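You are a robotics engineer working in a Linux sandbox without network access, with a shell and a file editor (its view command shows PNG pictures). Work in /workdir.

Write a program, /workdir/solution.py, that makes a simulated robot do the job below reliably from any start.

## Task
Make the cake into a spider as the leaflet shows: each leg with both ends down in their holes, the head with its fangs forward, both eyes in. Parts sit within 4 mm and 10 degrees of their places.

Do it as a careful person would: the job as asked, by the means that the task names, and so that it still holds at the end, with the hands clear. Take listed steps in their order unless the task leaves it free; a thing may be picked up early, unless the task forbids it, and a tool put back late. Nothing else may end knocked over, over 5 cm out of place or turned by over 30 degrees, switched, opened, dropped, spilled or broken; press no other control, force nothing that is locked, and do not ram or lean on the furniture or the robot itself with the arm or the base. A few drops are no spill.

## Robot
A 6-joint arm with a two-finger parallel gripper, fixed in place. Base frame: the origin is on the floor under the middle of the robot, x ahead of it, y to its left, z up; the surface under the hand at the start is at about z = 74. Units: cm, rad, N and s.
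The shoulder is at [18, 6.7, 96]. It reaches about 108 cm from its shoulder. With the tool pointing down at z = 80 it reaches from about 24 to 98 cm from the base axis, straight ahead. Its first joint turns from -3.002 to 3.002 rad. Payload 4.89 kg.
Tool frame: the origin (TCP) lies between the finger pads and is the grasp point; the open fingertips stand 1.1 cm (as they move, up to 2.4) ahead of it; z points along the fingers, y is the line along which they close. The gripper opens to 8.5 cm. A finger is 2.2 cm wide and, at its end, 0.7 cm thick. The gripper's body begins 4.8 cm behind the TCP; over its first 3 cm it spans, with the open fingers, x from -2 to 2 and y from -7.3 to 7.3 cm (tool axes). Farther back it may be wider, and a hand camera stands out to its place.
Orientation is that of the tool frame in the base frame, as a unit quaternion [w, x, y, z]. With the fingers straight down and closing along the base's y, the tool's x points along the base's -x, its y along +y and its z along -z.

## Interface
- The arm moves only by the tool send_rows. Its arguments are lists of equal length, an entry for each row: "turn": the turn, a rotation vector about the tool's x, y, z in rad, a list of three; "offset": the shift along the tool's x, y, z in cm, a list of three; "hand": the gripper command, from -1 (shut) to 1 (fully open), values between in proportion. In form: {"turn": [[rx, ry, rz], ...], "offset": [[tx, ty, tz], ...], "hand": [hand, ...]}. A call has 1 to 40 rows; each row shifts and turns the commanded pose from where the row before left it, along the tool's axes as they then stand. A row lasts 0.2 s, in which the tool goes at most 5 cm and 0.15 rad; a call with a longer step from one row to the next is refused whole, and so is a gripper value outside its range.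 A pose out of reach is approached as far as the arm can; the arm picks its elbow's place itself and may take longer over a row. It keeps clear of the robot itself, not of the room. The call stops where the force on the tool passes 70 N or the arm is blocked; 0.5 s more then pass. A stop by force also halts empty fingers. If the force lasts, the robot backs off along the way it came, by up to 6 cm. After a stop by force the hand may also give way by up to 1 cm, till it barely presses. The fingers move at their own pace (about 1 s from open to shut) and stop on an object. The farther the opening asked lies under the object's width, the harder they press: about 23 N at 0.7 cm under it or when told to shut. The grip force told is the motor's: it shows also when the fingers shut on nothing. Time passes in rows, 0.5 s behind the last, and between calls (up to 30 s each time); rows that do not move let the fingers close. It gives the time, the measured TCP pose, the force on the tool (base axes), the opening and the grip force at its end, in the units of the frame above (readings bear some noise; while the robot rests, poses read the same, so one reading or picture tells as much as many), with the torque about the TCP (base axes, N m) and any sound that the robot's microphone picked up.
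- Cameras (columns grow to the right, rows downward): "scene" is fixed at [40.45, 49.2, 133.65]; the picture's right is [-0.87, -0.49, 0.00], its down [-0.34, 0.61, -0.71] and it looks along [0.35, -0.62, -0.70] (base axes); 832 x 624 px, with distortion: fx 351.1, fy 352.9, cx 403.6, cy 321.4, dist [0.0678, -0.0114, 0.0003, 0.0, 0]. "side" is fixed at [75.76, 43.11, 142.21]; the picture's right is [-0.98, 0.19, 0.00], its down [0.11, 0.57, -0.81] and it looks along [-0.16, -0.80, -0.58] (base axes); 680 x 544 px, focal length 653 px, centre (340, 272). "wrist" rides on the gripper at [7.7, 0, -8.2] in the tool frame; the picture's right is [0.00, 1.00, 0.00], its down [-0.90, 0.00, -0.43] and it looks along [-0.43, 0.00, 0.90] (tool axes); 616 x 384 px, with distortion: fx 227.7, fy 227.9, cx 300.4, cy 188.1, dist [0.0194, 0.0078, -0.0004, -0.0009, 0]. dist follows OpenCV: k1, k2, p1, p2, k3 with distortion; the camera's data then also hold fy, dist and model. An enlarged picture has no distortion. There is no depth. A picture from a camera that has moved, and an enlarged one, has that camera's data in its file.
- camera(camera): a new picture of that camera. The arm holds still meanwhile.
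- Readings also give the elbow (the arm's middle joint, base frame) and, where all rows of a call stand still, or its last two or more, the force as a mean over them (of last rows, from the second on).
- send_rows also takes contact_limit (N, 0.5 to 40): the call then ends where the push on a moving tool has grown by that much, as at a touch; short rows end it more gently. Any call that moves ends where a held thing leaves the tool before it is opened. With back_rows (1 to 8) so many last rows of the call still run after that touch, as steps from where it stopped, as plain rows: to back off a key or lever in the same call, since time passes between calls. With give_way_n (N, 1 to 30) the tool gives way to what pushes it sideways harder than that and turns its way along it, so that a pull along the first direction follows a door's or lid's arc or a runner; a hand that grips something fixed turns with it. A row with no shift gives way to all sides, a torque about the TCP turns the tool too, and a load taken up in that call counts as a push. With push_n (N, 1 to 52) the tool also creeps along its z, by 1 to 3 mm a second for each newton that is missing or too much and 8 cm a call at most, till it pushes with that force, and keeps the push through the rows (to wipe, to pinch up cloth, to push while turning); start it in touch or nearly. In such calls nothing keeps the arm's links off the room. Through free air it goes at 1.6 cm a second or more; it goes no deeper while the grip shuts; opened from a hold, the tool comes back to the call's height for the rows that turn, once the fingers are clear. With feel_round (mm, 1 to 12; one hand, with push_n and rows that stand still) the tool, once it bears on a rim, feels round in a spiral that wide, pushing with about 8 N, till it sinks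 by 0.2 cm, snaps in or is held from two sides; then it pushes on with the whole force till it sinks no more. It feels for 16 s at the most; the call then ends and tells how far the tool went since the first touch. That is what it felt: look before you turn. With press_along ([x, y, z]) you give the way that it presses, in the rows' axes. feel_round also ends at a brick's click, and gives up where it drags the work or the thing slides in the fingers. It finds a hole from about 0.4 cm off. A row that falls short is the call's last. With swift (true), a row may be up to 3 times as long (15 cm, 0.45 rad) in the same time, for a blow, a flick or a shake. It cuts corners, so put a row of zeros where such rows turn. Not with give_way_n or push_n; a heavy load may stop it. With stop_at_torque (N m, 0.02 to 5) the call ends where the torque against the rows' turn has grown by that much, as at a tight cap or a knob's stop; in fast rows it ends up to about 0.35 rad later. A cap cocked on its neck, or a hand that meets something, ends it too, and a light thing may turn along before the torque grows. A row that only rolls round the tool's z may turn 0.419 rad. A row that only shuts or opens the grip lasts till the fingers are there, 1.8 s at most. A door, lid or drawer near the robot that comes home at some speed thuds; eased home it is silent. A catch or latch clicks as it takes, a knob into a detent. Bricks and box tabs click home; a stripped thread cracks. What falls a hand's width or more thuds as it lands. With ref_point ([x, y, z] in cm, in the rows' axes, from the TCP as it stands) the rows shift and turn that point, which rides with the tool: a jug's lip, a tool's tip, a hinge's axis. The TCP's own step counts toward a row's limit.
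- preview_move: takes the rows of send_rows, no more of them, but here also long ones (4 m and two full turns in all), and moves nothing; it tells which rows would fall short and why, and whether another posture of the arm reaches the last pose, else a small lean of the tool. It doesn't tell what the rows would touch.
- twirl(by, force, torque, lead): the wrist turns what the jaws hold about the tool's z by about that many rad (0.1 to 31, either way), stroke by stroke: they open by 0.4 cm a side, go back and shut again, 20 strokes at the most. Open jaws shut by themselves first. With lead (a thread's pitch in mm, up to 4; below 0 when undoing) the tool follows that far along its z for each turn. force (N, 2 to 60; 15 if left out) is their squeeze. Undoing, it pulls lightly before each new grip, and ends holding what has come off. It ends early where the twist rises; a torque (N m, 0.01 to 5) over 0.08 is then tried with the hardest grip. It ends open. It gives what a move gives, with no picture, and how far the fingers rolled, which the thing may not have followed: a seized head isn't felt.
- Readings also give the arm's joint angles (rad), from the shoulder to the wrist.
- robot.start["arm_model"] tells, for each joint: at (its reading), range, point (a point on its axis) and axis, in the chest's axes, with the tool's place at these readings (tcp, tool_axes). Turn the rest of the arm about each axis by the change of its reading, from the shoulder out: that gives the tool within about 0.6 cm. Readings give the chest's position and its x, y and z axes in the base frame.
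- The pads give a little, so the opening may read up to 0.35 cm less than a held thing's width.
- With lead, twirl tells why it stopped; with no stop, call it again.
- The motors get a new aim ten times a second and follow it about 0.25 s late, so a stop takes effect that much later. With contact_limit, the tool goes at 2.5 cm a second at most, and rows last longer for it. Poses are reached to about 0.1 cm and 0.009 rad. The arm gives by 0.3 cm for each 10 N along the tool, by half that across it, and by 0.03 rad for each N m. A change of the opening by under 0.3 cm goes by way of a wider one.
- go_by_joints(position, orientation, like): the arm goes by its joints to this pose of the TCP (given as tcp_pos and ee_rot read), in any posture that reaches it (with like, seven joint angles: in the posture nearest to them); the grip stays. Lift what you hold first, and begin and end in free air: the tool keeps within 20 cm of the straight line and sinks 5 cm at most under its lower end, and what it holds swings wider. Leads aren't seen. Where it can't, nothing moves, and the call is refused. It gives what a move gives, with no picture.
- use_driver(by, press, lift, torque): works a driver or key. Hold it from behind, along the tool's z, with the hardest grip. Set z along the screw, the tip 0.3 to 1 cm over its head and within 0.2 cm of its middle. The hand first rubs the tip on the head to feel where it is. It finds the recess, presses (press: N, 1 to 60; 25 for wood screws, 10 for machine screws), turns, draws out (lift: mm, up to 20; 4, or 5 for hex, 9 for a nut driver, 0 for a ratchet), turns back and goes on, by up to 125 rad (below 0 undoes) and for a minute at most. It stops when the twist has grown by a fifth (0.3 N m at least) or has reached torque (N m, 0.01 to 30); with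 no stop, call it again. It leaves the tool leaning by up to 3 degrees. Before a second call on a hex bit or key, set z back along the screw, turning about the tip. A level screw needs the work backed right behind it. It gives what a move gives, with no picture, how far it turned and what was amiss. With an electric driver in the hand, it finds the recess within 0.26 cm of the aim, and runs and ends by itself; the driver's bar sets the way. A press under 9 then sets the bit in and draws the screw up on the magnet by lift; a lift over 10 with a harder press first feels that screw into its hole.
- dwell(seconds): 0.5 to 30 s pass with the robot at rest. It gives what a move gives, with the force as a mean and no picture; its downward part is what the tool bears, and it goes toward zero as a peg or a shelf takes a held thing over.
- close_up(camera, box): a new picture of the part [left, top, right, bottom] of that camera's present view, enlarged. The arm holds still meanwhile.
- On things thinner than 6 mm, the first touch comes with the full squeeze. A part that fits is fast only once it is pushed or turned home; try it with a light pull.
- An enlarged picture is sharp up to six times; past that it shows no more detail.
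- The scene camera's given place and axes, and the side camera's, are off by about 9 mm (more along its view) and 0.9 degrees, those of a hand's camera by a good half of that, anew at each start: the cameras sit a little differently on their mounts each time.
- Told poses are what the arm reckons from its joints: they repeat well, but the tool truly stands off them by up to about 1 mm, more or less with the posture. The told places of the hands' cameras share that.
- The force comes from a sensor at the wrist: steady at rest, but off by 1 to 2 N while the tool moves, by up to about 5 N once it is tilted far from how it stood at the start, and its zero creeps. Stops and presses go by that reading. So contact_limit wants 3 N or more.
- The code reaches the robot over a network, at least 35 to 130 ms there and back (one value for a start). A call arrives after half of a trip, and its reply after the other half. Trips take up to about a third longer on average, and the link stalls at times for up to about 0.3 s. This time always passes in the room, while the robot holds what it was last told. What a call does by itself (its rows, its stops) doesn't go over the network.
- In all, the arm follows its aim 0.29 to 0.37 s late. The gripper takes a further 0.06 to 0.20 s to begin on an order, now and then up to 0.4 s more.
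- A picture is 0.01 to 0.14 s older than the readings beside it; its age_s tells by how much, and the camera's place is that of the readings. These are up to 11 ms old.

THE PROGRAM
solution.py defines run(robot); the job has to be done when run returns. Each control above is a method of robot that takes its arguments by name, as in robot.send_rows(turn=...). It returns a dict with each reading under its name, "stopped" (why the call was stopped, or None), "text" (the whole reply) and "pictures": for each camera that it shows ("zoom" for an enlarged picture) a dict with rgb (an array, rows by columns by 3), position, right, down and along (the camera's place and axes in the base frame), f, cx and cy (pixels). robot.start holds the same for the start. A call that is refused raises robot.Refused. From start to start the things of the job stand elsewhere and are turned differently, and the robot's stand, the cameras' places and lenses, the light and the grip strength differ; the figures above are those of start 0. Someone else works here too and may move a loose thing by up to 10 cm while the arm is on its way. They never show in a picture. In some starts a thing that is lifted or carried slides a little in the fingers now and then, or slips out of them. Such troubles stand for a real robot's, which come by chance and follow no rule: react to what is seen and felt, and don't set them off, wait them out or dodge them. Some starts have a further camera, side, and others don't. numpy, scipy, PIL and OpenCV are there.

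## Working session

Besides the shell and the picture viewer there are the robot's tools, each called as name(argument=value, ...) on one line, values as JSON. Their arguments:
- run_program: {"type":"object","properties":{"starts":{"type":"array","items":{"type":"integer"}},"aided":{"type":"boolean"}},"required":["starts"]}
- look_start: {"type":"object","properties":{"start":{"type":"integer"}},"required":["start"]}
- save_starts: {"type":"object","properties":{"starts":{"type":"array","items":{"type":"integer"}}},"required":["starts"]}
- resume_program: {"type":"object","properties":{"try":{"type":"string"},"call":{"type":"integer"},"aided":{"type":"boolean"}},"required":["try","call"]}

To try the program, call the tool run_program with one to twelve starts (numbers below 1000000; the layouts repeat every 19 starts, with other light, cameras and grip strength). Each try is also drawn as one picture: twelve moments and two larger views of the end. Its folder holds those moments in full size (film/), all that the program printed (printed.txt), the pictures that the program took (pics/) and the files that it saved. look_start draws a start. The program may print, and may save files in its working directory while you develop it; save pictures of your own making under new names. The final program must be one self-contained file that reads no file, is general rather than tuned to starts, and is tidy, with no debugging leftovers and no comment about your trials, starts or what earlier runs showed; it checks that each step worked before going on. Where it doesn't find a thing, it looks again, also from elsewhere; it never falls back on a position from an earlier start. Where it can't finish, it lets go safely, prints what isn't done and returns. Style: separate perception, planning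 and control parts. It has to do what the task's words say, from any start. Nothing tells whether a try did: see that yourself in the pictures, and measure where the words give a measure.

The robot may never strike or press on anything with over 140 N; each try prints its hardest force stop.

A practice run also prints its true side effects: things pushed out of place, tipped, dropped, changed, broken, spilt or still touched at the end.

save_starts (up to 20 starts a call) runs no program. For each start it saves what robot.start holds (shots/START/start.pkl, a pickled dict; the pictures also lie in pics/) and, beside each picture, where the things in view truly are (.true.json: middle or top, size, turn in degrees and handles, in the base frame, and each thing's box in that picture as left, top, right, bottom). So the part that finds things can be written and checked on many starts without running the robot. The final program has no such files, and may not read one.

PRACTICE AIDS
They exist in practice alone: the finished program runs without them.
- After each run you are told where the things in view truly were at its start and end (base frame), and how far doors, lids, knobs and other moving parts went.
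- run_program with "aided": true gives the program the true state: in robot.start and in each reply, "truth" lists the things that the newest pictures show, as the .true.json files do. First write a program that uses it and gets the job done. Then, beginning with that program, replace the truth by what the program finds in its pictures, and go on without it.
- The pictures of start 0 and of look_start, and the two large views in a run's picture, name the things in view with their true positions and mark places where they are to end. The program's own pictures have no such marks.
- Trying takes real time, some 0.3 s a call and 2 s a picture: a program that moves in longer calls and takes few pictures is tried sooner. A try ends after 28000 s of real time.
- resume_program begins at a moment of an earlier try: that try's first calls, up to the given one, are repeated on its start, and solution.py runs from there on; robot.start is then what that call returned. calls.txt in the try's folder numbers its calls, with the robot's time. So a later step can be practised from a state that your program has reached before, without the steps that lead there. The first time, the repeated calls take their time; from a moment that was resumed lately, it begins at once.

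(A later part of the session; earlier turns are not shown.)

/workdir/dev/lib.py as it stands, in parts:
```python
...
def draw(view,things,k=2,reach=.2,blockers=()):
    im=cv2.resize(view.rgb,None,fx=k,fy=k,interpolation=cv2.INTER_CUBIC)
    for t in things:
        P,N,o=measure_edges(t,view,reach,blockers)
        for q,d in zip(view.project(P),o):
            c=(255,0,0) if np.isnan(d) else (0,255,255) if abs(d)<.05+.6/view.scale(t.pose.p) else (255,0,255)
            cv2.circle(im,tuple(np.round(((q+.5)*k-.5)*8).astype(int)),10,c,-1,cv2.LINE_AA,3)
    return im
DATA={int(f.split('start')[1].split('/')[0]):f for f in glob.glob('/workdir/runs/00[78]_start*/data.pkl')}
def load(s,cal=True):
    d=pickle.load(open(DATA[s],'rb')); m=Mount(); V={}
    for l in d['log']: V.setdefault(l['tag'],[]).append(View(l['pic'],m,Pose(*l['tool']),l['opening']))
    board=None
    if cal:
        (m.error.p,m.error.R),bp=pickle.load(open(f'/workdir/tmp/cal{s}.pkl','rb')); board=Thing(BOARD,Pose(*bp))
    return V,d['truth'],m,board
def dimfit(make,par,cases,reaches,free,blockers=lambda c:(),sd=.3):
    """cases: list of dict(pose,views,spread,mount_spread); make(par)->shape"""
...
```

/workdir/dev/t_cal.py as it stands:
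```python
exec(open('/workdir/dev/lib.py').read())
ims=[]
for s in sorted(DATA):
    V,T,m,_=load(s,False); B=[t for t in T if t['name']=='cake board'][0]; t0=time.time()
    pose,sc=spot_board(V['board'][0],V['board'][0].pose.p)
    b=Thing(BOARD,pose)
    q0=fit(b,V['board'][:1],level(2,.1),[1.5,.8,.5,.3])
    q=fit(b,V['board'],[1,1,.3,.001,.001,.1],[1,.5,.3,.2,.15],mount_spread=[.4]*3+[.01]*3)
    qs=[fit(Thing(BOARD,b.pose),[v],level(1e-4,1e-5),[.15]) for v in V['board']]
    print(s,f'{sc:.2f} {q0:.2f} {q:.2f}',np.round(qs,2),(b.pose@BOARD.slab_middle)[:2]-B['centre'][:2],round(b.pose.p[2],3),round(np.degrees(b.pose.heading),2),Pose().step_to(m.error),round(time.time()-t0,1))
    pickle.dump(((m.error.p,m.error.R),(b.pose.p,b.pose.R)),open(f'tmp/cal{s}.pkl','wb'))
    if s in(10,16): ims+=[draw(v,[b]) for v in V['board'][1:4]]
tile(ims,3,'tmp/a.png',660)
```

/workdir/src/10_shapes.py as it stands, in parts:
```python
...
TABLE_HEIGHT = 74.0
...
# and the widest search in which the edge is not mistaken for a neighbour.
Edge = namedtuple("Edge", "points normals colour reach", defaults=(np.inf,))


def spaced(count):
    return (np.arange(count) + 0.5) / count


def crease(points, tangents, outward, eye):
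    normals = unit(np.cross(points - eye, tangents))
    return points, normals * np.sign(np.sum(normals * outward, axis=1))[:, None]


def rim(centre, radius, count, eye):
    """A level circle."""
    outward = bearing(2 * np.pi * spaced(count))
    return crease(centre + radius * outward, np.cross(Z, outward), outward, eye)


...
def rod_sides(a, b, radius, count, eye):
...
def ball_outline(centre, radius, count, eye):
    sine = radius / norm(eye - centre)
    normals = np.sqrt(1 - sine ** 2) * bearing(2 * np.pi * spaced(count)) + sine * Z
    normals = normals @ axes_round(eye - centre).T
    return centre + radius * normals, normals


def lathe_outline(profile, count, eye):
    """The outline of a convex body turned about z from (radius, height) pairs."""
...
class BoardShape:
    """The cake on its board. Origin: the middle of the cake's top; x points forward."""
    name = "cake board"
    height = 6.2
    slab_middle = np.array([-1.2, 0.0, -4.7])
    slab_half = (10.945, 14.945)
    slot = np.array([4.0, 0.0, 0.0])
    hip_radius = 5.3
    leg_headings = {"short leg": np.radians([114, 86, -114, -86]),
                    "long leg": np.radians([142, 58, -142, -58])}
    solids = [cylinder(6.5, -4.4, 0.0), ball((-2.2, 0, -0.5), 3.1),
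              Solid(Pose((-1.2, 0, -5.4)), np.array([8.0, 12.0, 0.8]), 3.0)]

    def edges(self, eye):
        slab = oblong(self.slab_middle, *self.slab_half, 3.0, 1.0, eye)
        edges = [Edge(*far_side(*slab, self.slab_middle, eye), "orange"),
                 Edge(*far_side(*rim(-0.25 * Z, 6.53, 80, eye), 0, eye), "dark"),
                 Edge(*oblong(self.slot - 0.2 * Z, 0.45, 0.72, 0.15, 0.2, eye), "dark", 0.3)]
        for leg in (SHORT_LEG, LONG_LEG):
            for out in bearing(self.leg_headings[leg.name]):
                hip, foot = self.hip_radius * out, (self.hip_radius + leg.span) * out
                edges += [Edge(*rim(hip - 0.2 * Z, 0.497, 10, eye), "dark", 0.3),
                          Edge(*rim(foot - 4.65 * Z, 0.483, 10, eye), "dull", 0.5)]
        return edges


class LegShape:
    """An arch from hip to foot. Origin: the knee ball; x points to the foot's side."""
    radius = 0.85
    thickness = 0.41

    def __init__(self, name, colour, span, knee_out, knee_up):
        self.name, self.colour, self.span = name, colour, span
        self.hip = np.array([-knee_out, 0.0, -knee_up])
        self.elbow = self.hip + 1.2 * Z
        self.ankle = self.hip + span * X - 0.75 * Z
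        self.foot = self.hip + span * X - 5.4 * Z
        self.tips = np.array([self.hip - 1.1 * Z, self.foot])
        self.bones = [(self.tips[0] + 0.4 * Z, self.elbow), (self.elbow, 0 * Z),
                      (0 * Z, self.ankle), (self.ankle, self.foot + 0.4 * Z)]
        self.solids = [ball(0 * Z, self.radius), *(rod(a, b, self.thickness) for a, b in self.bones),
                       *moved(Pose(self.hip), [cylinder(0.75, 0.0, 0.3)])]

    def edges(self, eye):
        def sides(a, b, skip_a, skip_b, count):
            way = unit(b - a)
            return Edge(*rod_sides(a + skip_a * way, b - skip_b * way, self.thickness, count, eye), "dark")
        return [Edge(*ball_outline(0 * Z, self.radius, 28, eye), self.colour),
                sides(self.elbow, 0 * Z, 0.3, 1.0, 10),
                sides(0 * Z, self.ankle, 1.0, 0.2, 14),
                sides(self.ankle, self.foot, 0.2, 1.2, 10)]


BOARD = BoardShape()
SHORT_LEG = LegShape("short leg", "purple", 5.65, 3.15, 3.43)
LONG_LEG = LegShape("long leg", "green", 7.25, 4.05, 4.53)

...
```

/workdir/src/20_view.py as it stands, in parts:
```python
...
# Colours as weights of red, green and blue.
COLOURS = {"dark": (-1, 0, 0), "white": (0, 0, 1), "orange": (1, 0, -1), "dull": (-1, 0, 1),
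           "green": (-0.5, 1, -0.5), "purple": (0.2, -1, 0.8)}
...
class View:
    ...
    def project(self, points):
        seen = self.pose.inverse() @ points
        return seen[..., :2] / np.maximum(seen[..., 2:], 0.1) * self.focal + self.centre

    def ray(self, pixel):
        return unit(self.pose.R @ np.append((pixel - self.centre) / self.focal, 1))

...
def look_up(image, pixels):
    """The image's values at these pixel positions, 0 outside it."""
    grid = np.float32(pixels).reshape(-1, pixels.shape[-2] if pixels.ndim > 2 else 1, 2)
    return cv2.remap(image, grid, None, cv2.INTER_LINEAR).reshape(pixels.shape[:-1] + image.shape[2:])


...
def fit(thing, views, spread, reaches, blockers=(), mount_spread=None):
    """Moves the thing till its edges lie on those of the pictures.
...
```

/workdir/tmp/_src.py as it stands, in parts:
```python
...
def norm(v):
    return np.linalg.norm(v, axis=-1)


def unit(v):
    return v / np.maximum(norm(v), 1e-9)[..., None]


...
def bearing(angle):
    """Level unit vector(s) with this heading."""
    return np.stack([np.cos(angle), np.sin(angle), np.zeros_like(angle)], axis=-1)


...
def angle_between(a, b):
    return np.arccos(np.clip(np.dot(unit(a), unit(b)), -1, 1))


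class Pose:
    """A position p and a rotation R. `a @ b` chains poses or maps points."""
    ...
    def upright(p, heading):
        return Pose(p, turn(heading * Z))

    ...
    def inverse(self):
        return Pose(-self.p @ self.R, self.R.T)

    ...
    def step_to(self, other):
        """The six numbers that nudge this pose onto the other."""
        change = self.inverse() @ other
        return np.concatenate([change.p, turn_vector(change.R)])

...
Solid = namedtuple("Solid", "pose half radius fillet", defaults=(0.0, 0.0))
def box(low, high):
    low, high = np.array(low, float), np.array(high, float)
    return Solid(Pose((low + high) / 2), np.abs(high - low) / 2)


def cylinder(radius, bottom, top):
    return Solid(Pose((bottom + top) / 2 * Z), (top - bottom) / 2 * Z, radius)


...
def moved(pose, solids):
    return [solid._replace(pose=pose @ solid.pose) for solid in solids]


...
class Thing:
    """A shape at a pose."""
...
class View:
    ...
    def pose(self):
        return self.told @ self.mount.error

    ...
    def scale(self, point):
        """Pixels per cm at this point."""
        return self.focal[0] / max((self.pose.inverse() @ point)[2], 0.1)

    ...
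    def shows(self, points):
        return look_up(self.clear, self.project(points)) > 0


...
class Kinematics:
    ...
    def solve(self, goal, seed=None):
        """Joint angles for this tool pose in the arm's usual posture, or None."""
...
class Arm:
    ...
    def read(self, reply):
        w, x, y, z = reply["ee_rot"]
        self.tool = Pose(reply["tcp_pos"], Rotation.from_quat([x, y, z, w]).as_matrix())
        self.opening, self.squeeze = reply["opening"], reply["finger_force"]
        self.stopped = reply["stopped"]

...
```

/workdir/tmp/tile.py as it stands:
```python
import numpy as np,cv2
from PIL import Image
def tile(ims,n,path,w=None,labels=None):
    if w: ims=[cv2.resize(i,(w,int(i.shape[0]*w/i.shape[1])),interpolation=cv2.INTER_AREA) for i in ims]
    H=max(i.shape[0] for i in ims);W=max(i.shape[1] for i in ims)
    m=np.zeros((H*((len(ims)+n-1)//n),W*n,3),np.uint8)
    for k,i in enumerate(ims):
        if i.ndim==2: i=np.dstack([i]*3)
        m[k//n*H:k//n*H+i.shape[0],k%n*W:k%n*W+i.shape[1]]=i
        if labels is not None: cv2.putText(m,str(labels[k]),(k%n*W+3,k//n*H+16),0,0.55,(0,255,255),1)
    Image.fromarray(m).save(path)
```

```bash
cd /workdir; python - <<'E'
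s=open('src/10_shapes.py').read()
s=s.replace("[-1.2, 0.0, -4.7]","[-1.2, 0.0, -4.5]").replace("(10.945, 14.945)","(10.92, 14.93)").replace("rim(-0.25 * Z, 6.53","rim(-0.12 * Z, 6.54").replace("self.slot - 0.2 * Z, 0.45, 0.72","self.slot - 0.09 * Z, 0.46, 0.74").replace("hip - 0.2 * Z, 0.497","hip - 0.09 * Z, 0.51").replace("foot - 4.65 * Z, 0.483","foot - 4.6 * Z, 0.49").replace("5.65, 3.15","5.7, 3.15").replace("7.25, 4.05","7.3, 4.05")
open('src/10_shapes.py','w').write(s)
E
sed -i 's/\[1,1,.3,.001,.001,.1\]/[1,1,.1,.001,.001,.1]/; s/mount_spread=\[.4\]\*3/mount_spread=[.5,.5,1]/' dev/t_cal.py; python dev/t_cal.py | cut -c1-140
cat >> dev/lib.py <<'E'
def true_legs(T):
    out=[]
    for t in T:
        if 'chocolate leg' in t['name']:
            L=LONG_LEG if 'long' in t['name'] else SHORT_LEG; y=np.radians(t['yaw'])
            out.append(Thing(L,Pose.upright(np.array(t['centre'])*[1,1,0]+(-L.hip[0]-L.span/2)*bearing(y)+(80.2-L.hip[2])*Z,y)))
    return out
E
cat > dev/d_leg.py <<'E'
exec(open('/workdir/dev/lib.py').read())
D={s:load(s) for s in DATA}
for L in (SHORT_LEG,LONG_LEG):
    def make(p):
        class B(LegShape):
            def edges(self,eye):
                def sides(a,b,sa,sb,n,r):
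                    w=unit(b-a); return Edge(*rod_sides(a+sa*w,b-sb*w,r,n,eye),'dark')
                el=np.array([p['ex'],0,p['ez']]); an=np.array([p['ax'],0,p['az']]); ft=an*X+self.foot*Z
                return [Edge(*ball_outline(0*Z,p['rb'],28,eye),self.colour),sides(el,0*Z,.3,1,10,p['r1']),sides(0*Z,an,1,.2,14,p['r2']),sides(an,ft,.2,1.2,10,p['r3']),
                        Edge(*rim(el*X+p['cz']*Z,p['rc'],16,eye),'dark')]
        return B(L.name,L.colour,L.span,-L.hip[0],-L.hip[2])
    par=dict(ex=L.elbow[0],ez=L.elbow[2],ax=L.ankle[0],az=L.ankle[2],rb=.85,r1=.41,r2=.41,r3=.41,cz=L.hip[2]+.1,rc=.75)
    cases=[]
    for s,(V,T,m,b) in D.items():
        legs=true_legs(T); views=[v for k,vs in V.items() for v in vs]
        for l in legs:
            if l.shape is not L: continue
            vs=[v for v in views if v.shows(l.pose.p[None])[0] and v.scale(l.pose.p)>15]
            if len(vs)>=3 and max(v.scale(l.pose.p) for v in vs)>25:
                cases.append(dict(pose=l.pose,true=l.pose,views=vs,spread=[.3,.3,.3,.01,.01,.05],bl=[x for o in legs if o is not l for x in o.solids]+moved(l.pose@Pose(L.hip),[box((-1.5,-9,-6),(1.5,9,0))])))
    print(len(cases)); dimfit(make,par,cases,[.3,.2,.15,.15],list(par),lambda c:c['bl'])
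    E=np.array([c['true'].step_to(c['pose']) for c in cases]); print(E.mean(0),E.std(0), 'knee z',np.mean([c['pose'].p[2] for c in cases])-80.2)
E
python dev/d_leg.py
```

```text
0 1.38 0.89 0.98 [1.   0.99 0.99 0.95 0.99 0.97] [ 0.073 -0.002] 80.156 134.97 [ 0.296 -0.096 -0.292 -0.003 -0.012 -0.006] 0.4
3 1.37 0.52 0.98 [0.99 0.99 1.   0.96 0.99 0.98] [0.011 0.008] 80.232 135.13 [-0.175  0.163 -0.94   0.006  0.01  -0.001] 0.3
4 1.44 0.85 0.98 [0.99 0.99 1.   0.97 1.   0.98] [-0.062  0.005] 80.217 135.0 [ 0.451  0.239 -0.352 -0.001  0.003  0.006] 0.3
5 1.40 0.97 0.98 [0.98 0.99 0.99 0.97 0.98 0.98] [-0.041 -0.024] 80.177 134.95 [-0.753  0.334 -0.093  0.01  -0.001  0.002] 0.3
7 1.32 0.32 0.97 [0.94 0.99 1.   0.96 1.   0.97] [-0.045  0.073] 80.14 134.98 [ 0.322  0.537  1.625 -0.003 -0.007 -0.002] 0.3
9 1.50 0.93 0.98 [0.99 0.99 1.   0.98 0.97 0.97] [ 0.009 -0.033] 80.192 135.07 [-0.019 -0.163 -0.147  0.    -0.009 -0.008] 0.4
10 1.16 0.91 0.93 [0.93 0.94 0.96 0.91 0.97 0.93] [0.027 0.009] 80.304 135.31 [ 0.518  0.18  -0.168  0.007  0.003 -0.011] 0.3
11 1.35 0.33 0.98 [0.98 1.   1.   0.98 1.   0.99] [-0.051  0.038] 80.214 135.05 [ 0.036  0.527  1.197  0.005  0.002 -0.001] 0.3
13 1.30 0.98 0.97 [0.98 1.   1.   0.95 1.   0.97] [-0.043  0.092] 80.221 135.04 [-0.119 -0.068  0.118 -0.013  0.01   0.002] 0.4
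14 1.25 0.32 0.97 [0.96 0.99 0.99 0.97 0.98 0.97] [0.045 0.001] 80.225 135.33 [ 0.342  0.322 -1.076  0.003 -0.007  0.003] 0.3
16 1.43 0.49 0.97 [0.98 0.98 0.99 0.97 0.99 0.97] [0.047 0.078] 80.208 135.27 [ 0.317 -0.271 -1.034 -0.002 -0.01  -0.002] 0.4
17 1.48 0.99 0.98 [1.   0.99 1.   0.97 1.   0.98] [-0.196  0.105] 80.147 134.89 [ 0.229 -0.179  0.083  0.003 -0.003  0.006] 0.4
18 1.29 0.28 0.98 [0.99 0.99 1.   0.98 0.99 0.98] [-0.097 -0.046] 80.197 134.93 [-0.436 -0.11  -1.393 -0.004  0.005 -0.006] 0.4
2
0.3 0.0244 0.843
0.2 0.012 0.876
0.15 0.0118 0.902
0.15 0.0109 0.923
{'ex': (-3.101, 0.033), 'ez': (-2.126, 0.059), 'ax': (2.574, 0.044), 'az': (-4.153, 0.073), 'rb': (0.835, 0.006), 'r1': (0.416, 0.009), 'r2': (0.429, 0.007), 'r3': (0.421, 0.01), 'cz': (-3.187, 0.064), 'rc': (0.783, 0.013)}
[ 0.087 -0.003  0.079  0.004  0.01  -0.   ] [0.006 0.026 0.031 0.002 0.    0.004] knee z 3.5092977136372525
0
0.3 nan nan
0.2 nan nan
0.15 nan nan
0.15 nan nan
{'ex': (-4.05, 0.3), 'ez': (-3.33, 0.3), 'ax': (3.25, 0.3), 'az': (-5.28, 0.3), 'rb': (0.85, 0.3), 'r1': (0.41, 0.3), 'r2': (0.41, 0.3), 'r3': (0.41, 0.3), 'cz': (-4.43, 0.3), 'rc': (0.75, 0.3)}
nan nan knee z nan
numpy/_core/fromnumeric.py:3860: RuntimeWarning: Mean of empty slice.
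  return _methods._mean(a, axis=axis, dtype=dtype,
numpy/_core/_methods.py:144: RuntimeWarning: invalid value encountered in scalar divide
  ret = ret.dtype.type(ret / rcount)
/workdir/dev/d_leg.py:23: RuntimeWarning: Mean of empty slice.
  E=np.array([c['true'].step_to(c['pose']) for c in cases]); print(E.mean(0),E.std(0), 'knee z',np.mean([c['pose'].p[2] for c in cases])-80.2)
numpy/_core/_methods.py:222: RuntimeWarning: Degrees of freedom <= 0 for slice
  ret = _var(a, axis=axis, dtype=dtype, out=out, ddof=ddof,
numpy/_core/_methods.py:180: RuntimeWarning: invalid value encountered in divide
  arrmean = um.true_divide(arrmean, div, out=arrmean,
numpy/_core/_methods.py:214: RuntimeWarning: invalid value encountered in scalar divide
  ret = ret.dtype.type(ret / rcount)
```

```bash
cd /workdir; sed -i 's/v.scale(l.pose.p)>15/v.scale(l.pose.p)>12/; s/len(vs)>=3 and max(v.scale(l.pose.p) for v in vs)>25/len(vs)>=2 and max(v.scale(l.pose.p) for v in vs)>20/; s/spread=\[.3,.3,.3,.01,.01,.05\]/spread=[.3,.3,.3,.002,.002,.05]/' dev/d_leg.py; python dev/d_leg.py
```

```text
20
0.3 0.0238 0.844
0.2 0.018 0.883
0.15 0.0174 0.888
0.15 0.0167 0.892
{'ex': (-3.159, 0.008), 'ez': (-2.149, 0.019), 'ax': (2.508, 0.006), 'az': (-4.222, 0.021), 'rb': (0.829, 0.002), 'r1': (0.404, 0.003), 'r2': (0.418, 0.002), 'r3': (0.414, 0.003), 'cz': (-3.171, 0.02), 'rc': (0.779, 0.004)}
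[ 0.104 -0.031  0.086 -0.     0.002  0.   ] [0.069 0.046 0.042 0.001 0.001 0.006] knee z 3.5157983925936094
20
0.3 0.0213 0.87
0.2 0.0171 0.896
0.15 0.0167 0.901
0.15 0.0161 0.904
{'ex': (-4.038, 0.009), 'ez': (-3.233, 0.019), 'ax': (3.23, 0.006), 'az': (-5.297, 0.021), 'rb': (0.828, 0.002), 'r1': (0.405, 0.003), 'r2': (0.419, 0.002), 'r3': (0.42, 0.003), 'cz': (-4.288, 0.022), 'rc': (0.778, 0.004)}
[ 0.092 -0.056  0.085  0.     0.001 -0.001] [0.066 0.05  0.049 0.001 0.001 0.005] knee z 4.614828240001032
```

```bash
cd /workdir; python - <<'E'
s=open('src/10_shapes.py').read()
s=s.replace("5.7, 3.15, 3.43","5.7, 3.17, 3.52").replace("7.3, 4.05, 4.53","7.3, 4.05, 4.62").replace("self.hip + 1.2 * Z","self.hip + 1.37 * Z").replace("span * X - 0.75 * Z","span * X - 0.7 * Z").replace("    radius = 0.85\n    thickness = 0.41","    radius = 0.83\n    thickness = 0.415").replace("cylinder(0.75, 0.0, 0.3)","cylinder(0.78, 0.0, 0.4)")
open('src/10_shapes.py','w').write(s)
exec(open('/workdir/dev/lib.py').read())
ims=[];lab=[]
for s in sorted(DATA):
    V,T,m,b=load(s)
    for k,vs in V.items():
        if 'head' in k:
            for v in vs: ims.append(v.rgb[52:332,168:448]); lab.append(s)
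tile(ims,9,'tmp/a.png',220,lab)
E
```

```text
(no output)
```

View /workdir/tmp/a.png

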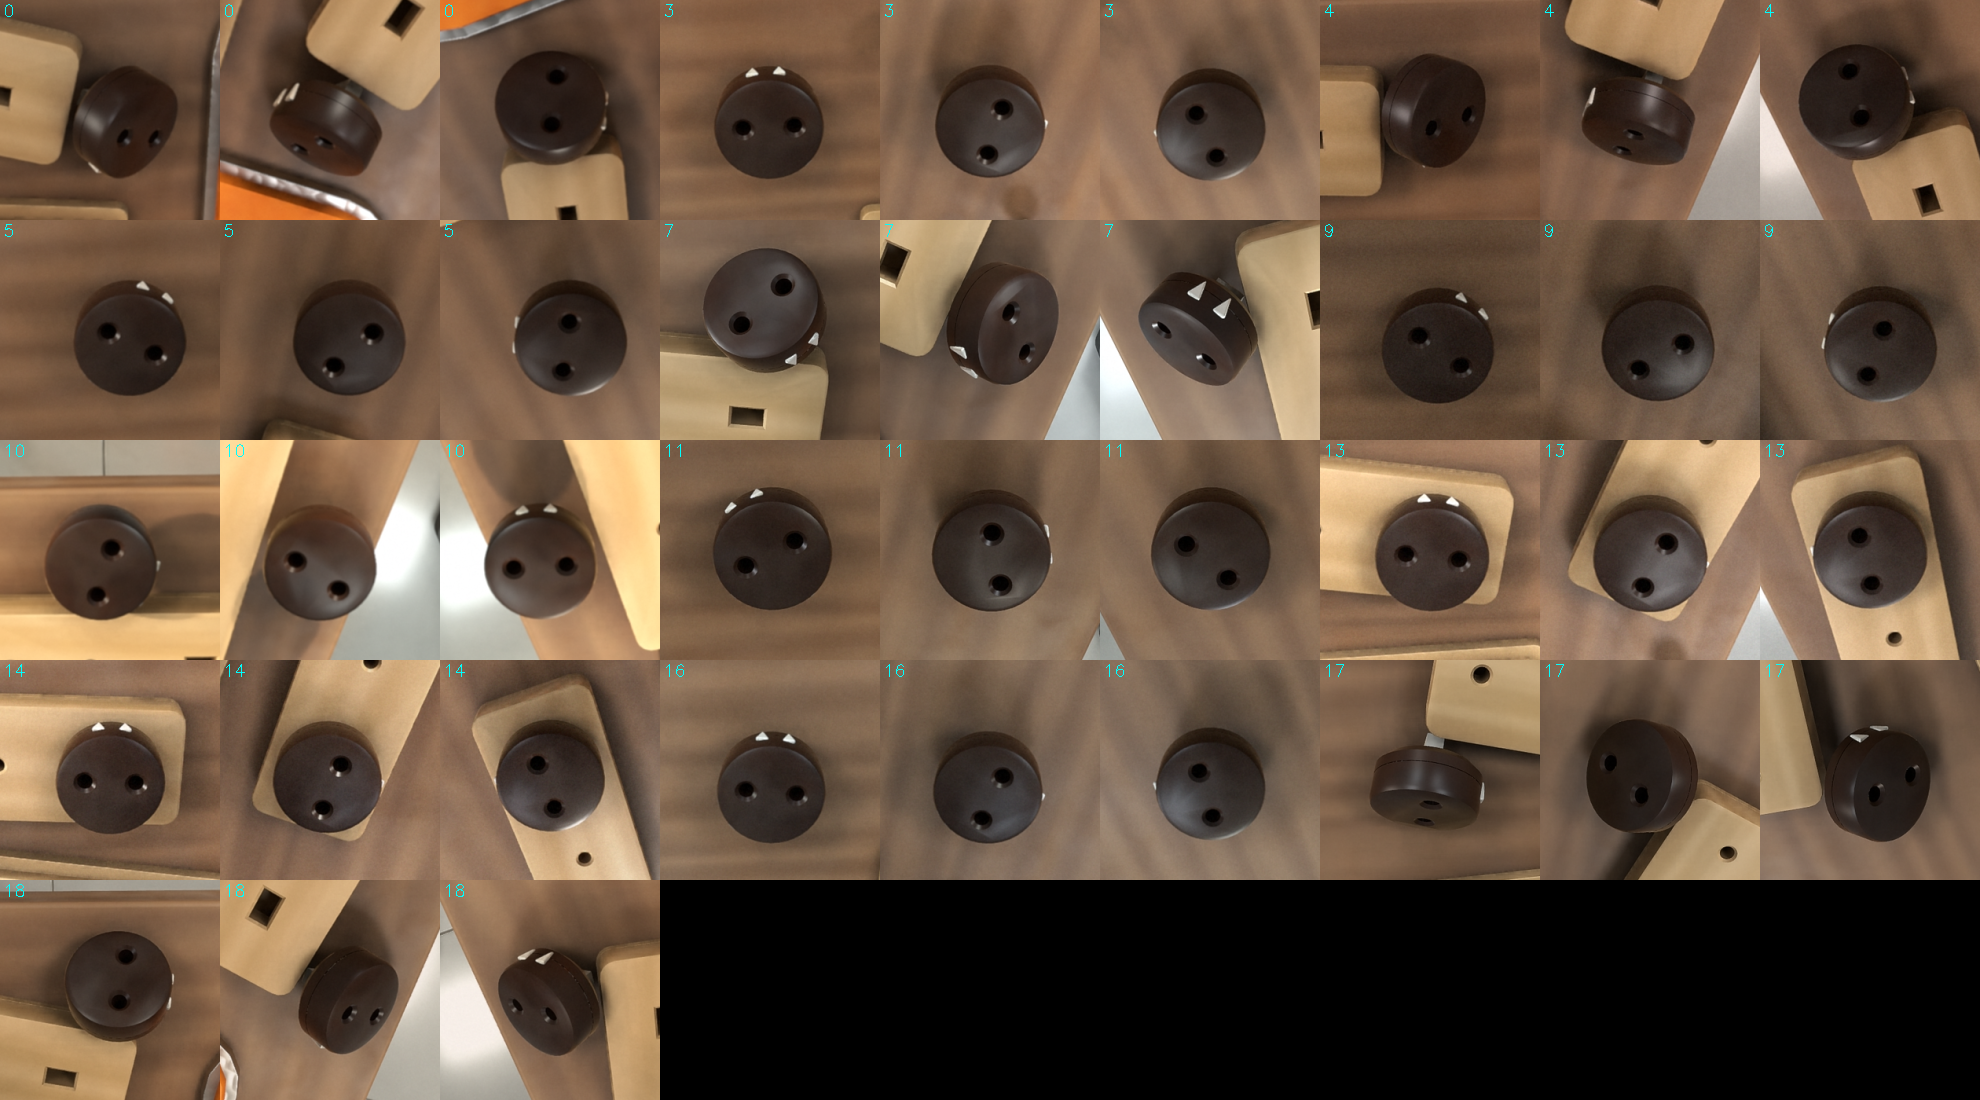

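```bash
cd /workdir; python - <<'E'
s=open('src/10_shapes.py').read()
s=s.replace('''Edge = namedtuple("Edge", "points normals colour reach", defaults=(np.inf,))
''','''Edge = namedtuple("Edge", "points normals colour reach", defaults=(np.inf,))

# A small spot of some colour, seen from the side that it faces (0: from all sides).
Mark = namedtuple("Mark", "point facing colour")
''')
s=s.replace('''                       *moved(Pose(self.hip), [cylinder(0.78, 0.0, 0.4)])]
''','''                       *moved(Pose(self.hip), [cylinder(0.78, 0.0, 0.4)])]
        self.marks = [Mark(a + share * (b - a), 0 * Z, "dark") for a, b in self.bones
                      for share in spaced(int(norm(b - a))) if norm(a + share * (b - a)) > 1.2]
''')
s=s.replace('''BOARD = BoardShape()
''','''class HeadShape:
    """A disc on a flat peg. Origin: the middle of the disc; x points to the fangs."""
    name, colour, radius = "head", "dark", 2.5
    top, bottom = 1.15, -1.15
    profile = [(2.35, -1.15), (2.5, -1.0), (2.5, 0.85), (2.2, 1.15)]
    sockets = np.array([[0.2, 1.15, 1.15], [0.2, -1.15, 1.15]])
    fangs = 2.58 * bearing(np.array([0.25, -0.25])) - 0.3 * Z
    tips = np.array([[0.0, 0.0, -2.65]])
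    solids = [Solid(Pose(), 0.9 * Z, 2.25, 0.25), box((-0.4, -0.65, -2.65), (0.4, 0.65, -1.15))]
    marks = [*(Mark(socket, Z, "dark") for socket in sockets),
             *(Mark(fang, unit(fang), "white") for fang in fangs),
             Mark(-2.2 * Z, -Z, "white")]

    def edges(self, eye):
        edges = [Edge(*lathe_outline(self.profile, 60, eye), "dark")]
        for socket in self.sockets:
            if unit(eye - socket)[2] > 0.45:
                edges.append(Edge(*rim(socket - 0.09 * Z, 0.36, 14, eye), "black", 0.3))
        for fang in self.fangs:
            if unit(eye - fang) @ unit(fang * (1, 1, 0)) > 0.2:
                side = np.cross(Z, unit(fang))
                points = np.array([fang + up * Z + way * (0.17 + 0.28 * up) * side
                                   for way in (1, -1) for up in (-0.2, 0.0, 0.2)])
                outward = np.repeat([side, -side], 3, axis=0)
                edges.append(Edge(*crease(points, Z + 0.28 * outward, outward, eye), "white", 0.3))
        return edges


class EyeShape:
    """A bead on a thin peg. Origin: the middle of the bead; z points to the pupil."""
    name, colour, radius = "eye", "white", 0.95
    bottom = -0.8
    profile = [(0.7, -0.8), (0.95, -0.55), (0.95, 0.3), (0.75, 0.7), (0.5, 0.85)]
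    tips = np.array([[0.0, 0.0, -2.0]])
    solids = [Solid(Pose(), 0.3 * Z, 0.4, 0.52), cylinder(0.3, -2.0, -0.8)]
    marks = [Mark(0.9 * Z, Z, "dark"), Mark(-1.6 * Z, -0.3 * Z, "white")]

    def edges(self, eye):
        edges = [Edge(*lathe_outline(self.profile, 36, eye), "white"),
                 Edge(*rod_sides(-1.9 * Z, -1.0 * Z, 0.3, 5, eye), "white", 0.5)]
        if unit(eye)[2] > 0.5:
            edges.append(Edge(*rim(0.85 * Z, 0.52, 20, eye), "dark", 0.5))
        return edges


BOARD, HEAD, EYE = BoardShape(), HeadShape(), EyeShape()
''')
open('src/10_shapes.py','w').write(s)
s=open('src/20_view.py').read()
s=s.replace('''COLOURS = {"dark": (-1, 0, 0), "white"''','''COLOURS = {"dark": (-1, 0, 0), "black": (-0.7, -0.7, -0.7), "white"''')
open('src/20_view.py','w').write(s)
E
cat > src/30_find.py <<'E'

def tint(view, colour):
    """An image, in ratios of brightness, in which things of this colour stand out."""
    red, green, blue = np.log(np.float32(view.rgb) + 10).transpose(2, 0, 1)
    if colour == "green":
        return np.maximum(green - np.maximum(red, blue), 0.05)
    if colour == "purple":
        return np.maximum(np.minimum(blue, red + 0.5) - green, 0.15)
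    return blue if colour == "white" else -red


def disc(diameter):
    return cv2.getStructuringElement(cv2.MORPH_ELLIPSE, (int(diameter) | 1,) * 2)


def round_spots(view, shape, near):
    """Rays to round spots with the shape's colour and size, each with its roundness."""
    shrink = min(1.0, 10 / (shape.radius * view.scale(near)))
    radius = shrink * shape.radius * view.scale(near)
    image = cv2.resize(tint(view, shape.colour), None, fx=shrink, fy=shrink, interpolation=cv2.INTER_AREA)
    image = cv2.morphologyEx(image, cv2.MORPH_CLOSE, disc((1.3 if shape is EYE else 0.3) * radius))
    image = cv2.morphologyEx(image, cv2.MORPH_OPEN, disc(0.8 * radius))
    slopes = np.gradient(cv2.GaussianBlur(image, (0, 0), 0.15 * radius))
    softening = np.hypot(*slopes) + 0.25 / radius
    offsets = np.mgrid[-16:17, -16:17] + 1e-6
    ring = np.exp(-((np.hypot(*offsets) / radius - 1.05) / 0.25) ** 2)
    roundness = -sum(cv2.filter2D(slope / softening, -1, offset / np.hypot(*offsets) * ring / ring.sum())
                     for slope, offset in zip(slopes, offsets))
    peaks = np.argwhere((roundness == cv2.dilate(roundness, disc(2 * radius))) & (roundness > 0.35))
    pixels = (peaks[:, ::-1] + 0.5) / shrink - 0.5
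    return [(view.ray(pixel), roundness[tuple(peak)]) for peak, pixel in zip(peaks, pixels)
            if view.clear[int(pixel[1]), int(pixel[0])]]


def crossing(origins, rays):
    """The point nearest to all rays, and its distance from each."""
    across = np.eye(3) - rays[:, :, None] * rays[:, None, :]
    point = np.linalg.solve(across.sum(axis=0) + 1e-9 * np.eye(3), np.einsum("nij,nj->i", across, origins))
    return point, norm(np.cross(point - origins, rays))


def sightings(shape, views, targets):
    """Places over the table where several views agree on a spot like the shape, best first."""
    spots = [(index, *spot) for index, (view, near) in enumerate(zip(views, targets))
             for spot in round_spots(view, shape, near)]
    if not spots:
        return []
    sources, rays, roundness = (np.array(column) for column in zip(*spots))
    origins = np.array([views[index].pose.p for index in sources])
    slack = 0.35 + 0.15 * shape.radius
    groups = []
    for pair in map(list, combinations(range(len(spots)), 2)):
        if sources[pair[0]] != sources[pair[1]] and angle_between(*rays[pair]) > 0.12:
            point, misses = crossing(origins[pair], rays[pair])
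            if misses.max() < slack and 0 < point[2] - TABLE_HEIGHT < 12.5:
                members = np.flatnonzero(norm(np.cross(point - origins, rays)) < 1.5 * slack)
                groups.append((np.sum(roundness[members] - 0.3), members))
    found, used = [], set()
    for score, members in sorted(groups, key=lambda group: -group[0]):
        if used.isdisjoint(members):
            used.update(members)
            found.append((crossing(origins[members], rays[members])[0], score))
    return found


def mark_scores(shape, centre, rotations, views):
    """How well the shape's marks meet small spots of their colour, for each rotation."""
    scores = np.zeros(len(rotations))
    for view, mark in product(views, shape.marks):
        key = (mark.colour, "spots")
        if key not in view.layers:
            scale = view.scale(centre)
            spots = cv2.morphologyEx(cv2.GaussianBlur(tint(view, mark.colour), (0, 0), 1.0),
                                     cv2.MORPH_TOPHAT, disc(1.5 * scale))
            view.layers[key] = (cv2.GaussianBlur(np.minimum(spots, 1.2), (0, 0), 0.2 * scale) - 0.15) * view.clear
        facing = rotations @ mark.facing @ unit(view.pose.p - centre) + 1 - norm(mark.facing)
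        scores += np.clip(3 * facing, 0, 1) * look_up(view.layers[key], view.project(centre + rotations @ mark.point))
    lowest = centre[2] + (rotations[:, 2] @ shape.tips.T).min(axis=1)
    return scores - 10 * np.maximum(TABLE_HEIGHT - 0.3 - lowest, 0)


def recognise(shape, centre, views, blockers=()):
    """The pose, turned any way, in which the shape best fits the views; and how well."""
    chance = np.random.default_rng(0)
    turns = Rotation.from_quat(chance.normal(size=(12000, 4)))
    for wobble in (0.08, 0.03, 0.0):
        order = np.argsort(-mark_scores(shape, centre, turns.as_matrix(), views))
        turns = turns[np.repeat(order[:300], 10 if wobble else 1)]
        turns = Rotation.from_rotvec(chance.normal(0, wobble, (len(turns), 3))) * turns
    fits = []
    while len(turns) and len(fits) < 3:
        thing = Thing(shape, Pose(centre, turns[0].as_matrix()))
        fits.append((fit(thing, views, [0.5] * 3 + [0.3] * 3, (0.6, 0.4, 0.3, 0.2, 0.15), blockers), thing))
        points = turns.as_matrix() @ np.transpose([mark.point for mark in shape.marks])
        turns = turns[np.linalg.norm(points - points[0], axis=1).max(axis=1) > 0.8]
    quality, thing = max(fits, key=lambda pair: pair[0])
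    return thing, quality

E
cat > dev/t_find.py <<'E'
exec(open('/workdir/dev/lib.py').read())
for s in sorted(DATA):
    V,T,m,b=load(s); vs=V['board'][:1]+V['survey']
    tg=[v.pose.p+v.ray(v.size/2)*(77-v.pose.p[2])/v.ray(v.size/2)[2] for v in vs]
    out=[];t0=time.time()
    for sh,P in((SHORT_LEG,[l.pose.p for l in true_legs(T) if l.shape is SHORT_LEG]),(LONG_LEG,[l.pose.p for l in true_legs(T) if l.shape is LONG_LEG]),(HEAD,[np.array(t['centre'])+.7*Z for t in T if 'head' in t['name']]),(EYE,[np.array(t['centre'])+.5*Z for t in T if 'sugar' in t['name']])):
        f=sightings(sh,vs,tg if sh in(HEAD,EYE) else [t+(v.pose.p-t)*.2 for t,v in zip(tg,vs)]); good=[];bad=[]
        for p,sc in f:
            e=norm(np.array(P)-p).min()
            (good.append(f'{sc:.1f}/{e:.1f}') if e<1.6 else bad.append(f'{sc:.1f}@{np.round(b.pose.inverse()@p).astype(int).tolist()}'.replace(' ','')))
        out.append(f"{sh.name[:5]} {len(good)}/{len(P)} {' '.join(good)} !{' '.join(bad[:4])}")
    print(s,' | '.join(out),round(time.time()-t0,1))
E
python dev/t_find.py
```

```text
0 short 4/4 1.1/0.2 1.0/0.2 1.0/0.1 0.7/0.2 ! | long  4/4 1.0/0.1 0.9/0.1 0.7/0.2 0.6/0.2 ! | head 1/1 1.2/0.9 !1.3@[-19,13,0] 0.7@[-13,17,-4] 0.7@[-19,-2,0] 0.4@[-7,-52,-3] | eye 2/2 1.6/0.3 0.7/0.5 !1.4@[-18,13,-2] 1.4@[-7,27,4] 1.2@[-7,37,4] 1.1@[7,-23,4] 2.0
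3 short 4/4 1.1/0.1 1.1/0.1 0.7/0.2 0.3/0.3 ! | long  4/4 1.3/0.1 0.8/0.2 0.7/0.2 0.4/0.1 ! | head 1/1 0.9/0.3 !1.9@[-19,12,0] 0.7@[-19,-4,0] 0.6@[-8,-52,-3] 0.5@[-4,-3,-5] | eye 2/2 1.5/0.4 1.0/0.5 !1.4@[-7,29,4] 1.3@[-8,38,4] 1.1@[-6,-27,4] 1.1@[-18,12,-2] 1.6
4 short 4/4 1.4/0.2 1.1/0.1 1.0/0.1 0.7/0.2 ! | long  4/4 1.0/0.2 1.0/0.1 0.6/0.2 0.6/0.2 ! | head 0/1  !2.3@[-18,13,-1] 0.7@[-19,-3,0] 0.7@[12,23,-5] 0.6@[-11,16,-4] | eye 2/2 1.2/0.6 1.0/0.3 !1.6@[-5,25,4] 1.3@[-6,35,4] 1.1@[4,-24,4] 0.9@[-17,13,-2] 1.9
5 short 4/4 1.3/0.1 0.9/0.2 0.5/0.1 0.4/0.1 ! | long  4/4 1.3/0.1 1.3/0.1 0.7/0.1 0.6/0.1 ! | head 1/1 0.9/0.2 !1.9@[-19,13,0] 0.7@[-19,-3,0] 0.6@[-10,15,-2] 0.5@[-5,17,-4] | eye 2/2 1.7/0.3 1.4/0.3 !1.6@[-6,25,4] 1.3@[-18,13,-2] 1.1@[-7,34,4] 0.9@[-16,13,-5] 1.7
7 short 4/4 1.2/0.3 1.1/0.3 1.1/0.2 0.8/0.2 ! | long  4/4 1.1/0.2 0.8/0.3 0.7/0.1 0.5/0.2 ! | head 1/1 0.9/0.7 !1.6@[-19,13,-1] 0.8@[-19,-3,0] 0.6@[-2,-3,2] 0.4@[7,19,-3] | eye 2/2 0.9/0.4 0.8/0.5 !1.3@[-8,32,4] 1.1@[3,-22,4] 1.0@[-5,41,4] 1.0@[-18,13,-2] 1.7
9 short 4/4 1.4/0.1 1.1/0.2 1.0/0.1 0.7/0.1 ! | long  4/4 1.3/0.1 1.0/0.1 0.7/0.1 0.7/0.1 ! | head 1/1 2.0/0.6 !2.1@[-18,14,-1] 0.8@[-19,-1,0] 0.4@[-6,-1,-4] 0.4@[-8,-52,-3] | eye 2/2 1.9/0.2 1.0/0.6 !1.3@[-4,31,4] 1.3@[-4,41,4] 1.2@[1,-23,4] 1.0@[-16,21,-5] 1.8
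10 short 4/4 1.3/0.2 1.1/0.1 0.9/0.2 0.8/0.2 ! | long  4/4 1.1/0.2 1.0/0.2 0.8/0.2 0.6/0.2 ! | head 1/1 0.7/0.4 !1.8@[-19,13,0] 0.8@[-2,-3,1] 0.7@[-5,19,-6] 0.7@[-19,-2,0] | eye 2/2 1.4/0.3 0.8/0.6 !1.8@[-7,29,4] 1.5@[-4,38,4] 1.2@[-18,13,-2] 1.1@[-2,-21,4] 2.2
11 short 4/4 1.2/0.2 1.0/0.1 0.9/0.2 0.7/0.1 ! | long  4/4 1.4/0.1 0.9/0.2 0.7/0.1 0.7/0.1 ! | head 1/1 0.8/1.1 !0.9@[-18,5,0] 0.7@[-19,-11,1] 0.5@[-4,1,0] 0.4@[-8,-53,-3] | eye 2/2 1.8/0.6 1.6/0.2 !1.2@[-8,27,4] 1.2@[-16,12,-5] 1.0@[-9,37,4] 0.8@[-18,12,-3] 1.7
13 short 4/4 1.5/0.2 1.2/0.2 1.0/0.2 0.7/0.2 ! | long  4/4 1.3/0.2 0.9/0.2 0.7/0.3 0.7/0.3 ! | head 1/1 1.2/0.9 !2.2@[-19,13,0] 0.7@[-19,-3,0] 0.7@[-5,-1,-2] 0.4@[-7,-52,-3] | eye 2/2 1.8/0.2 0.6/0.6 !1.6@[-2,28,4] 1.4@[-3,38,4] 1.1@[0,-23,4] 1.0@[-16,20,-5] 1.9
14 short 4/4 1.1/0.1 1.1/0.1 0.9/0.2 0.8/0.2 ! | long  4/4 1.1/0.1 0.8/0.1 0.7/0.1 0.7/0.1 ! | head 1/1 1.4/0.5 !1.7@[-18,10,-1] 1.0@[-19,-5,0] 0.5@[-4,-3,-5] 0.5@[-8,-52,-2] | eye 2/2 1.4/0.2 0.5/0.2 !1.3@[-7,29,4] 1.3@[-16,17,-5] 1.2@[-6,39,4] 1.1@[-5,-23,4] 1.8
16 short 4/4 1.5/0.1 1.2/0.1 1.0/0.2 0.8/0.3 ! | long  4/4 1.5/0.1 1.1/0.1 0.7/0.2 0.7/0.2 ! | head 1/1 0.9/0.5 !1.8@[-18,7,0] 0.9@[-20,-9,0] 0.5@[-5,-1,-1] 0.5@[-8,-52,-3] | eye 2/2 2.0/0.2 0.5/0.2 !1.6@[-5,28,4] 1.3@[-5,37,4] 1.3@[-16,14,-5] 1.1@[-2,-28,4] 2.0
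17 short 4/4 1.3/0.3 0.9/0.2 0.8/0.2 0.8/0.2 ! | long  4/4 1.2/0.3 0.9/0.2 0.8/0.2 0.7/0.2 ! | head 0/1  !2.4@[-19,13,-1] 1.3@[0,40,-5] 0.8@[-19,-3,0] 0.7@[-5,-1,-3] | eye 2/2 1.1/0.7 0.3/0.4 !1.4@[-11,31,4] 1.1@[-18,13,-2] 1.0@[-12,40,4] 0.8@[8,0,-3] 1.7
18 short 4/4 1.3/0.1 1.1/0.1 0.6/0.2 0.5/0.1 ! | long  4/4 1.2/0.1 1.2/0.1 0.6/0.1 0.4/0.1 ! | head 0/1  !2.2@[-18,13,-1] 1.0@[-18,-2,0] 1.0@[14,21,-6] 0.6@[-11,17,-4] | eye 2/2 1.9/0.3 1.0/0.3 !1.5@[-6,26,4] 1.4@[-5,35,4] 1.1@[-17,13,-2] 0.9@[-7,-24,4] 2.1
```

```bash
cd /workdir; python - <<'E'
s=open('src/30_find.py').read()
s=s.replace('''    return blue if colour == "white" else -red''','''    return np.minimum(green, blue) if colour == "white" else -red''')
s=s.replace('''    peaks = np.argwhere(''','''    roundness *= np.clip((image - np.median(image)) / (0.25 if isinstance(shape, LegShape) else 0.55), 0, 1)
    peaks = np.argwhere(''')
open('src/30_find.py','w').write(s)
s=open('dev/t_find.py').read()
s=s.replace("e<1.6","e<2.6").replace("        for p,sc in f:\n","        for p,sc in f:\n            q=b.pose.inverse()@p\n            if q[0]<-15.3 and abs(q[1]+4)<28 or norm(q[:2])<6.5: continue\n")
open('dev/t_find.py','w').write(s)
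E
python dev/t_find.py | cut -d'|' -f3,4; python dev/t_find.py | grep -c "short 4/4.* ! | long  4/4.* ! |"
cat > dev/t_rec.py <<'E'
exec(open('/workdir/dev/lib.py').read())
ims=[];lab=[];res={}
for s in sorted(DATA):
    V,T,m,b=load(s)
    for k,vs in V.items():
        sh=HEAD if 'head' in k else EYE if 'sugar' in k else None
        if sh is None: continue
        t=[t for t in T if t['name']+str(t['centre'])==k][0]; t0=time.time()
        f=[p for p,sc in sightings(sh,vs,[np.array(t['centre'])]*3) if norm(p-t['centre'])<3.5]
        if not f: print(s,k,'none'); continue
        th,q=recognise(sh,f[0],vs); res[s,k]=(th.pose.p,th.pose.R)
        print(s,sh.name,f'q {q:.2f}',(th.pose.p-t['centre']).round(2),f'tilt {np.degrees(th.pose.tilt):.1f}/{t["tilt"]}',f'yaw {(np.degrees(th.pose.heading)+90-t["yaw"]+180)%360-180:.1f}' if sh is HEAD else '',f'{norm(f[0]-th.pose.p):.2f} {time.time()-t0:.1f}s')
        if sh is HEAD and s in(0,3,10,17,7) or sh is EYE and s==11: ims+=[draw(v,[th],3)[156:996,504:1344] for v in vs]; lab+=[s]*3
pickle.dump(res,open('tmp/rec.pkl','wb'))
tile(ims,6,'tmp/a.png',330,lab)
E
python dev/t_rec.py
```

```text
 head 1/1 1.2/0.9 !0.5@[-13,17,-4] 0.4@[-7,-52,-3] 0.1@[-13,23,2] | eye 2/2 1.6/0.4 0.7/0.5 !0.6@[5,-20,1] 0.6@[6,5,-5] 0.6@[10,5,-4] 0.5@[9,-4,3] 1.1
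 head 1/1 0.9/0.3 !0.6@[-8,-52,-3] 0.2@[-10,18,-1] | eye 2/2 1.5/0.4 1.0/0.5 !0.5@[10,-5,-5] 0.5@[10,5,-5] 0.5@[7,-4,-4] 0.5@[-15,7,-3] 1.0
 head 1/1 0.7/1.8 !0.5@[-8,-53,-3] 0.3@[-11,17,-4] 0.2@[-5,18,-2] | eye 2/2 1.2/0.6 1.0/0.3 !0.6@[8,0,-4] 0.6@[-15,14,-6] 0.6@[10,5,-4] 0.5@[8,3,-3] 1.0
 head 1/1 0.9/0.2 !0.4@[-11,16,-3] 0.4@[-5,17,-4] 0.4@[-7,-52,-3] 0.2@[-2,-6,-2] | eye 2/2 1.7/0.3 1.4/0.3 !0.6@[10,5,-5] 0.5@[7,5,-5] 0.5@[9,-4,4] 0.4@[7,-5,-5] 1.1
 head 1/1 0.9/0.7 !0.2@[-8,-53,-4] | eye 2/2 0.9/0.4 0.8/0.5 !0.5@[8,0,-3] 0.5@[7,4,-4] 0.5@[10,-5,-5] 0.5@[10,5,-5] 1.1
 head 1/1 2.0/0.6 !0.4@[-8,-52,-3] 0.2@[-9,36,1] 0.2@[-8,31,2] | eye 2/2 1.8/0.2 1.0/0.6 !0.5@[6,5,-5] 0.5@[10,5,-5] 0.5@[8,0,-3] 0.5@[7,-4,-4] 1.1
 head 1/1 0.7/0.4 !0.2@[-8,-52,-3] 0.2@[-6,-32,-4] | eye 2/2 1.4/0.3 0.8/0.6 !0.5@[6,-5,-5] 0.4@[8,0,-3] 0.4@[10,-5,-4] 0.4@[6,5,-4] 1.1
 head 1/1 0.8/1.1 !0.4@[-8,-53,-3] | eye 2/2 1.8/0.6 1.7/0.1 !0.5@[4,-23,0] 0.4@[10,5,-4] 0.4@[7,4,-4] 0.4@[10,-5,-4] 1.1
 head 1/1 1.2/0.9 !0.4@[-7,-52,-3] 0.2@[-8,33,2] | eye 2/2 1.8/0.2 0.5/0.6 !0.6@[9,-4,3] 0.5@[9,-6,3] 0.5@[7,-5,-5] 0.5@[6,5,-4] 1.0
 head 1/1 1.4/0.5 !0.5@[-8,-52,-2] | eye 2/2 1.4/0.2 0.5/0.2 !0.5@[8,0,-4] 0.5@[-14,8,-2] 0.4@[10,-5,-5] 0.4@[-7,-58,-6] 1.0
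 head 1/1 0.9/0.5 !0.5@[-8,-52,-3] | eye 2/2 1.9/0.2 0.5/0.2 !0.6@[8,0,-3] 0.5@[10,5,-4] 0.5@[-15,10,-5] 0.4@[10,-5,-4] 1.1
 head 1/1 1.3/1.6 !0.3@[-7,-52,-3] | eye 2/2 1.1/0.7 0.3/0.5 !0.7@[4,-24,1] 0.5@[10,5,-4] 0.4@[6,-5,-5] 0.4@[6,5,-5] 1.0
 head 1/1 1.0/2.6 !0.5@[-8,-52,-3] 0.2@[-12,27,1] 0.2@[-12,17,-4] 0.1@[-11,32,2] | eye 2/2 1.9/0.3 1.0/0.3 !0.5@[9,-4,4] 0.4@[-15,15,-5] 0.4@[10,5,-4] 0.4@[-15,9,-4] 1.1
13
0 head q 0.59 [0.46 0.26 0.35] tilt 37.9/45 yaw 3.9 0.40 0.3s
0 eye q 1.00 [0.14 0.05 0.7 ] tilt 0.1/0  0.08 0.2s
0 eye q 0.99 [0.15 0.02 0.69] tilt 0.2/0  0.07 0.2s
3 head q 0.78 [ 0.01 -0.03  0.91] tilt 2.3/0 yaw -0.4 0.48 0.3s
3 eye q 1.00 [ 0.02 -0.03  0.78] tilt 0.2/0  0.06 0.2s
3 eye q 0.99 [ 0.05 -0.03  0.81] tilt 0.2/0  0.07 0.2s
4 head q 0.37 [0.29 0.3  0.24] tilt 123.2/44 yaw -115.1 0.41 0.2s
4 eye q 1.00 [-0.03  0.02  0.75] tilt 0.1/0  0.08 0.2s
4 eye q 0.98 [-0.01  0.07  0.72] tilt 0.1/0  0.10 0.2s
5 head q 0.81 [-0.   -0.02  0.79] tilt 2.9/0 yaw -0.1 0.18 0.3s
5 eye q 1.00 [-0.    0.04  0.69] tilt 0.2/0  0.09 0.2s
5 eye q 1.00 [-0.02 -0.01  0.74] tilt 0.3/0  0.07 0.2s
7 head q 0.74 [-0.55  0.37  0.66] tilt 48.3/44 yaw 17.3 0.59 0.3s
7 eye q 0.98 [0.06 0.05 0.61] tilt 0.2/0  0.12 0.3s
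7 eye q 0.96 [0.09 0.07 0.6 ] tilt 0.3/0  0.12 0.3s
9 head q 0.77 [ 0.1  -0.05  0.83] tilt 3.1/0 yaw 0.8 0.57 0.3s
9 eye q 0.98 [0.03 0.06 0.74] tilt 0.1/0  0.10 0.2s
9 eye q 1.00 [0.03 0.05 0.71] tilt 0.3/0  0.05 0.2s
10 head q 0.72 [0.04 0.07 0.91] tilt 4.2/0 yaw 0.1 0.16 0.3s
10 eye q 0.99 [0.06 0.01 0.8 ] tilt 0.5/0  0.06 0.2s
10 eye q 0.98 [ 0.08 -0.    0.83] tilt 0.4/0  0.12 0.2s
11 head q 0.84 [0.06 0.07 0.86] tilt 2.5/0 yaw -0.3 0.35 0.3s
11 eye q 1.00 [-0.04  0.05  0.72] tilt 0.3/0  0.05 0.3s
11 eye q 0.93 [-0.42  0.35  0.08] tilt 99.4/98  0.18 0.2s
13 head q 0.82 [0.03 0.15 0.88] tilt 2.2/0 yaw -0.6 0.31 0.3s
13 eye q 1.00 [-0.03  0.12  0.77] tilt 0.4/0  0.08 0.2s
13 eye q 1.00 [-0.1   0.1   0.75] tilt 0.4/0  0.10 0.2s
14 head q 0.63 [-0.04  0.06  0.98] tilt 16.6/0 yaw 179.5 0.23 0.2s
14 eye q 0.95 [0.05 0.   0.78] tilt 0.4/0  0.19 0.2s
14 eye q 1.00 [0.02 0.04 0.78] tilt 0.3/0  0.06 0.2s
16 head q 0.76 [ 0.12 -0.06  0.89] tilt 2.8/0 yaw 0.8 0.46 0.2s
16 eye q 1.00 [0.14 0.08 0.76] tilt 0.1/0  0.08 0.2s
16 eye q 1.00 [0.08 0.06 0.79] tilt 0.1/0  0.10 0.2s
17 head q 0.64 [ 0.16 -0.4   0.68] tilt 47.2/44 yaw 1.6 0.62 0.3s
17 eye q 0.93 [-0.05  0.14  0.68] tilt 0.1/0  0.28 0.2s
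17 eye q 0.99 [-0.14  0.08  0.68] tilt 0.2/0  0.05 0.2s
18 head q 0.74 [-0.45  0.35  0.61] tilt 43.7/46 yaw 6.2 0.36 0.2s
18 eye q 0.99 [-0.03 -0.06  0.72] tilt 0.2/0  0.08 0.2s
18 eye q 1.00 [-0.02 -0.08  0.71] tilt 0.2/0  0.10 0.2s
```

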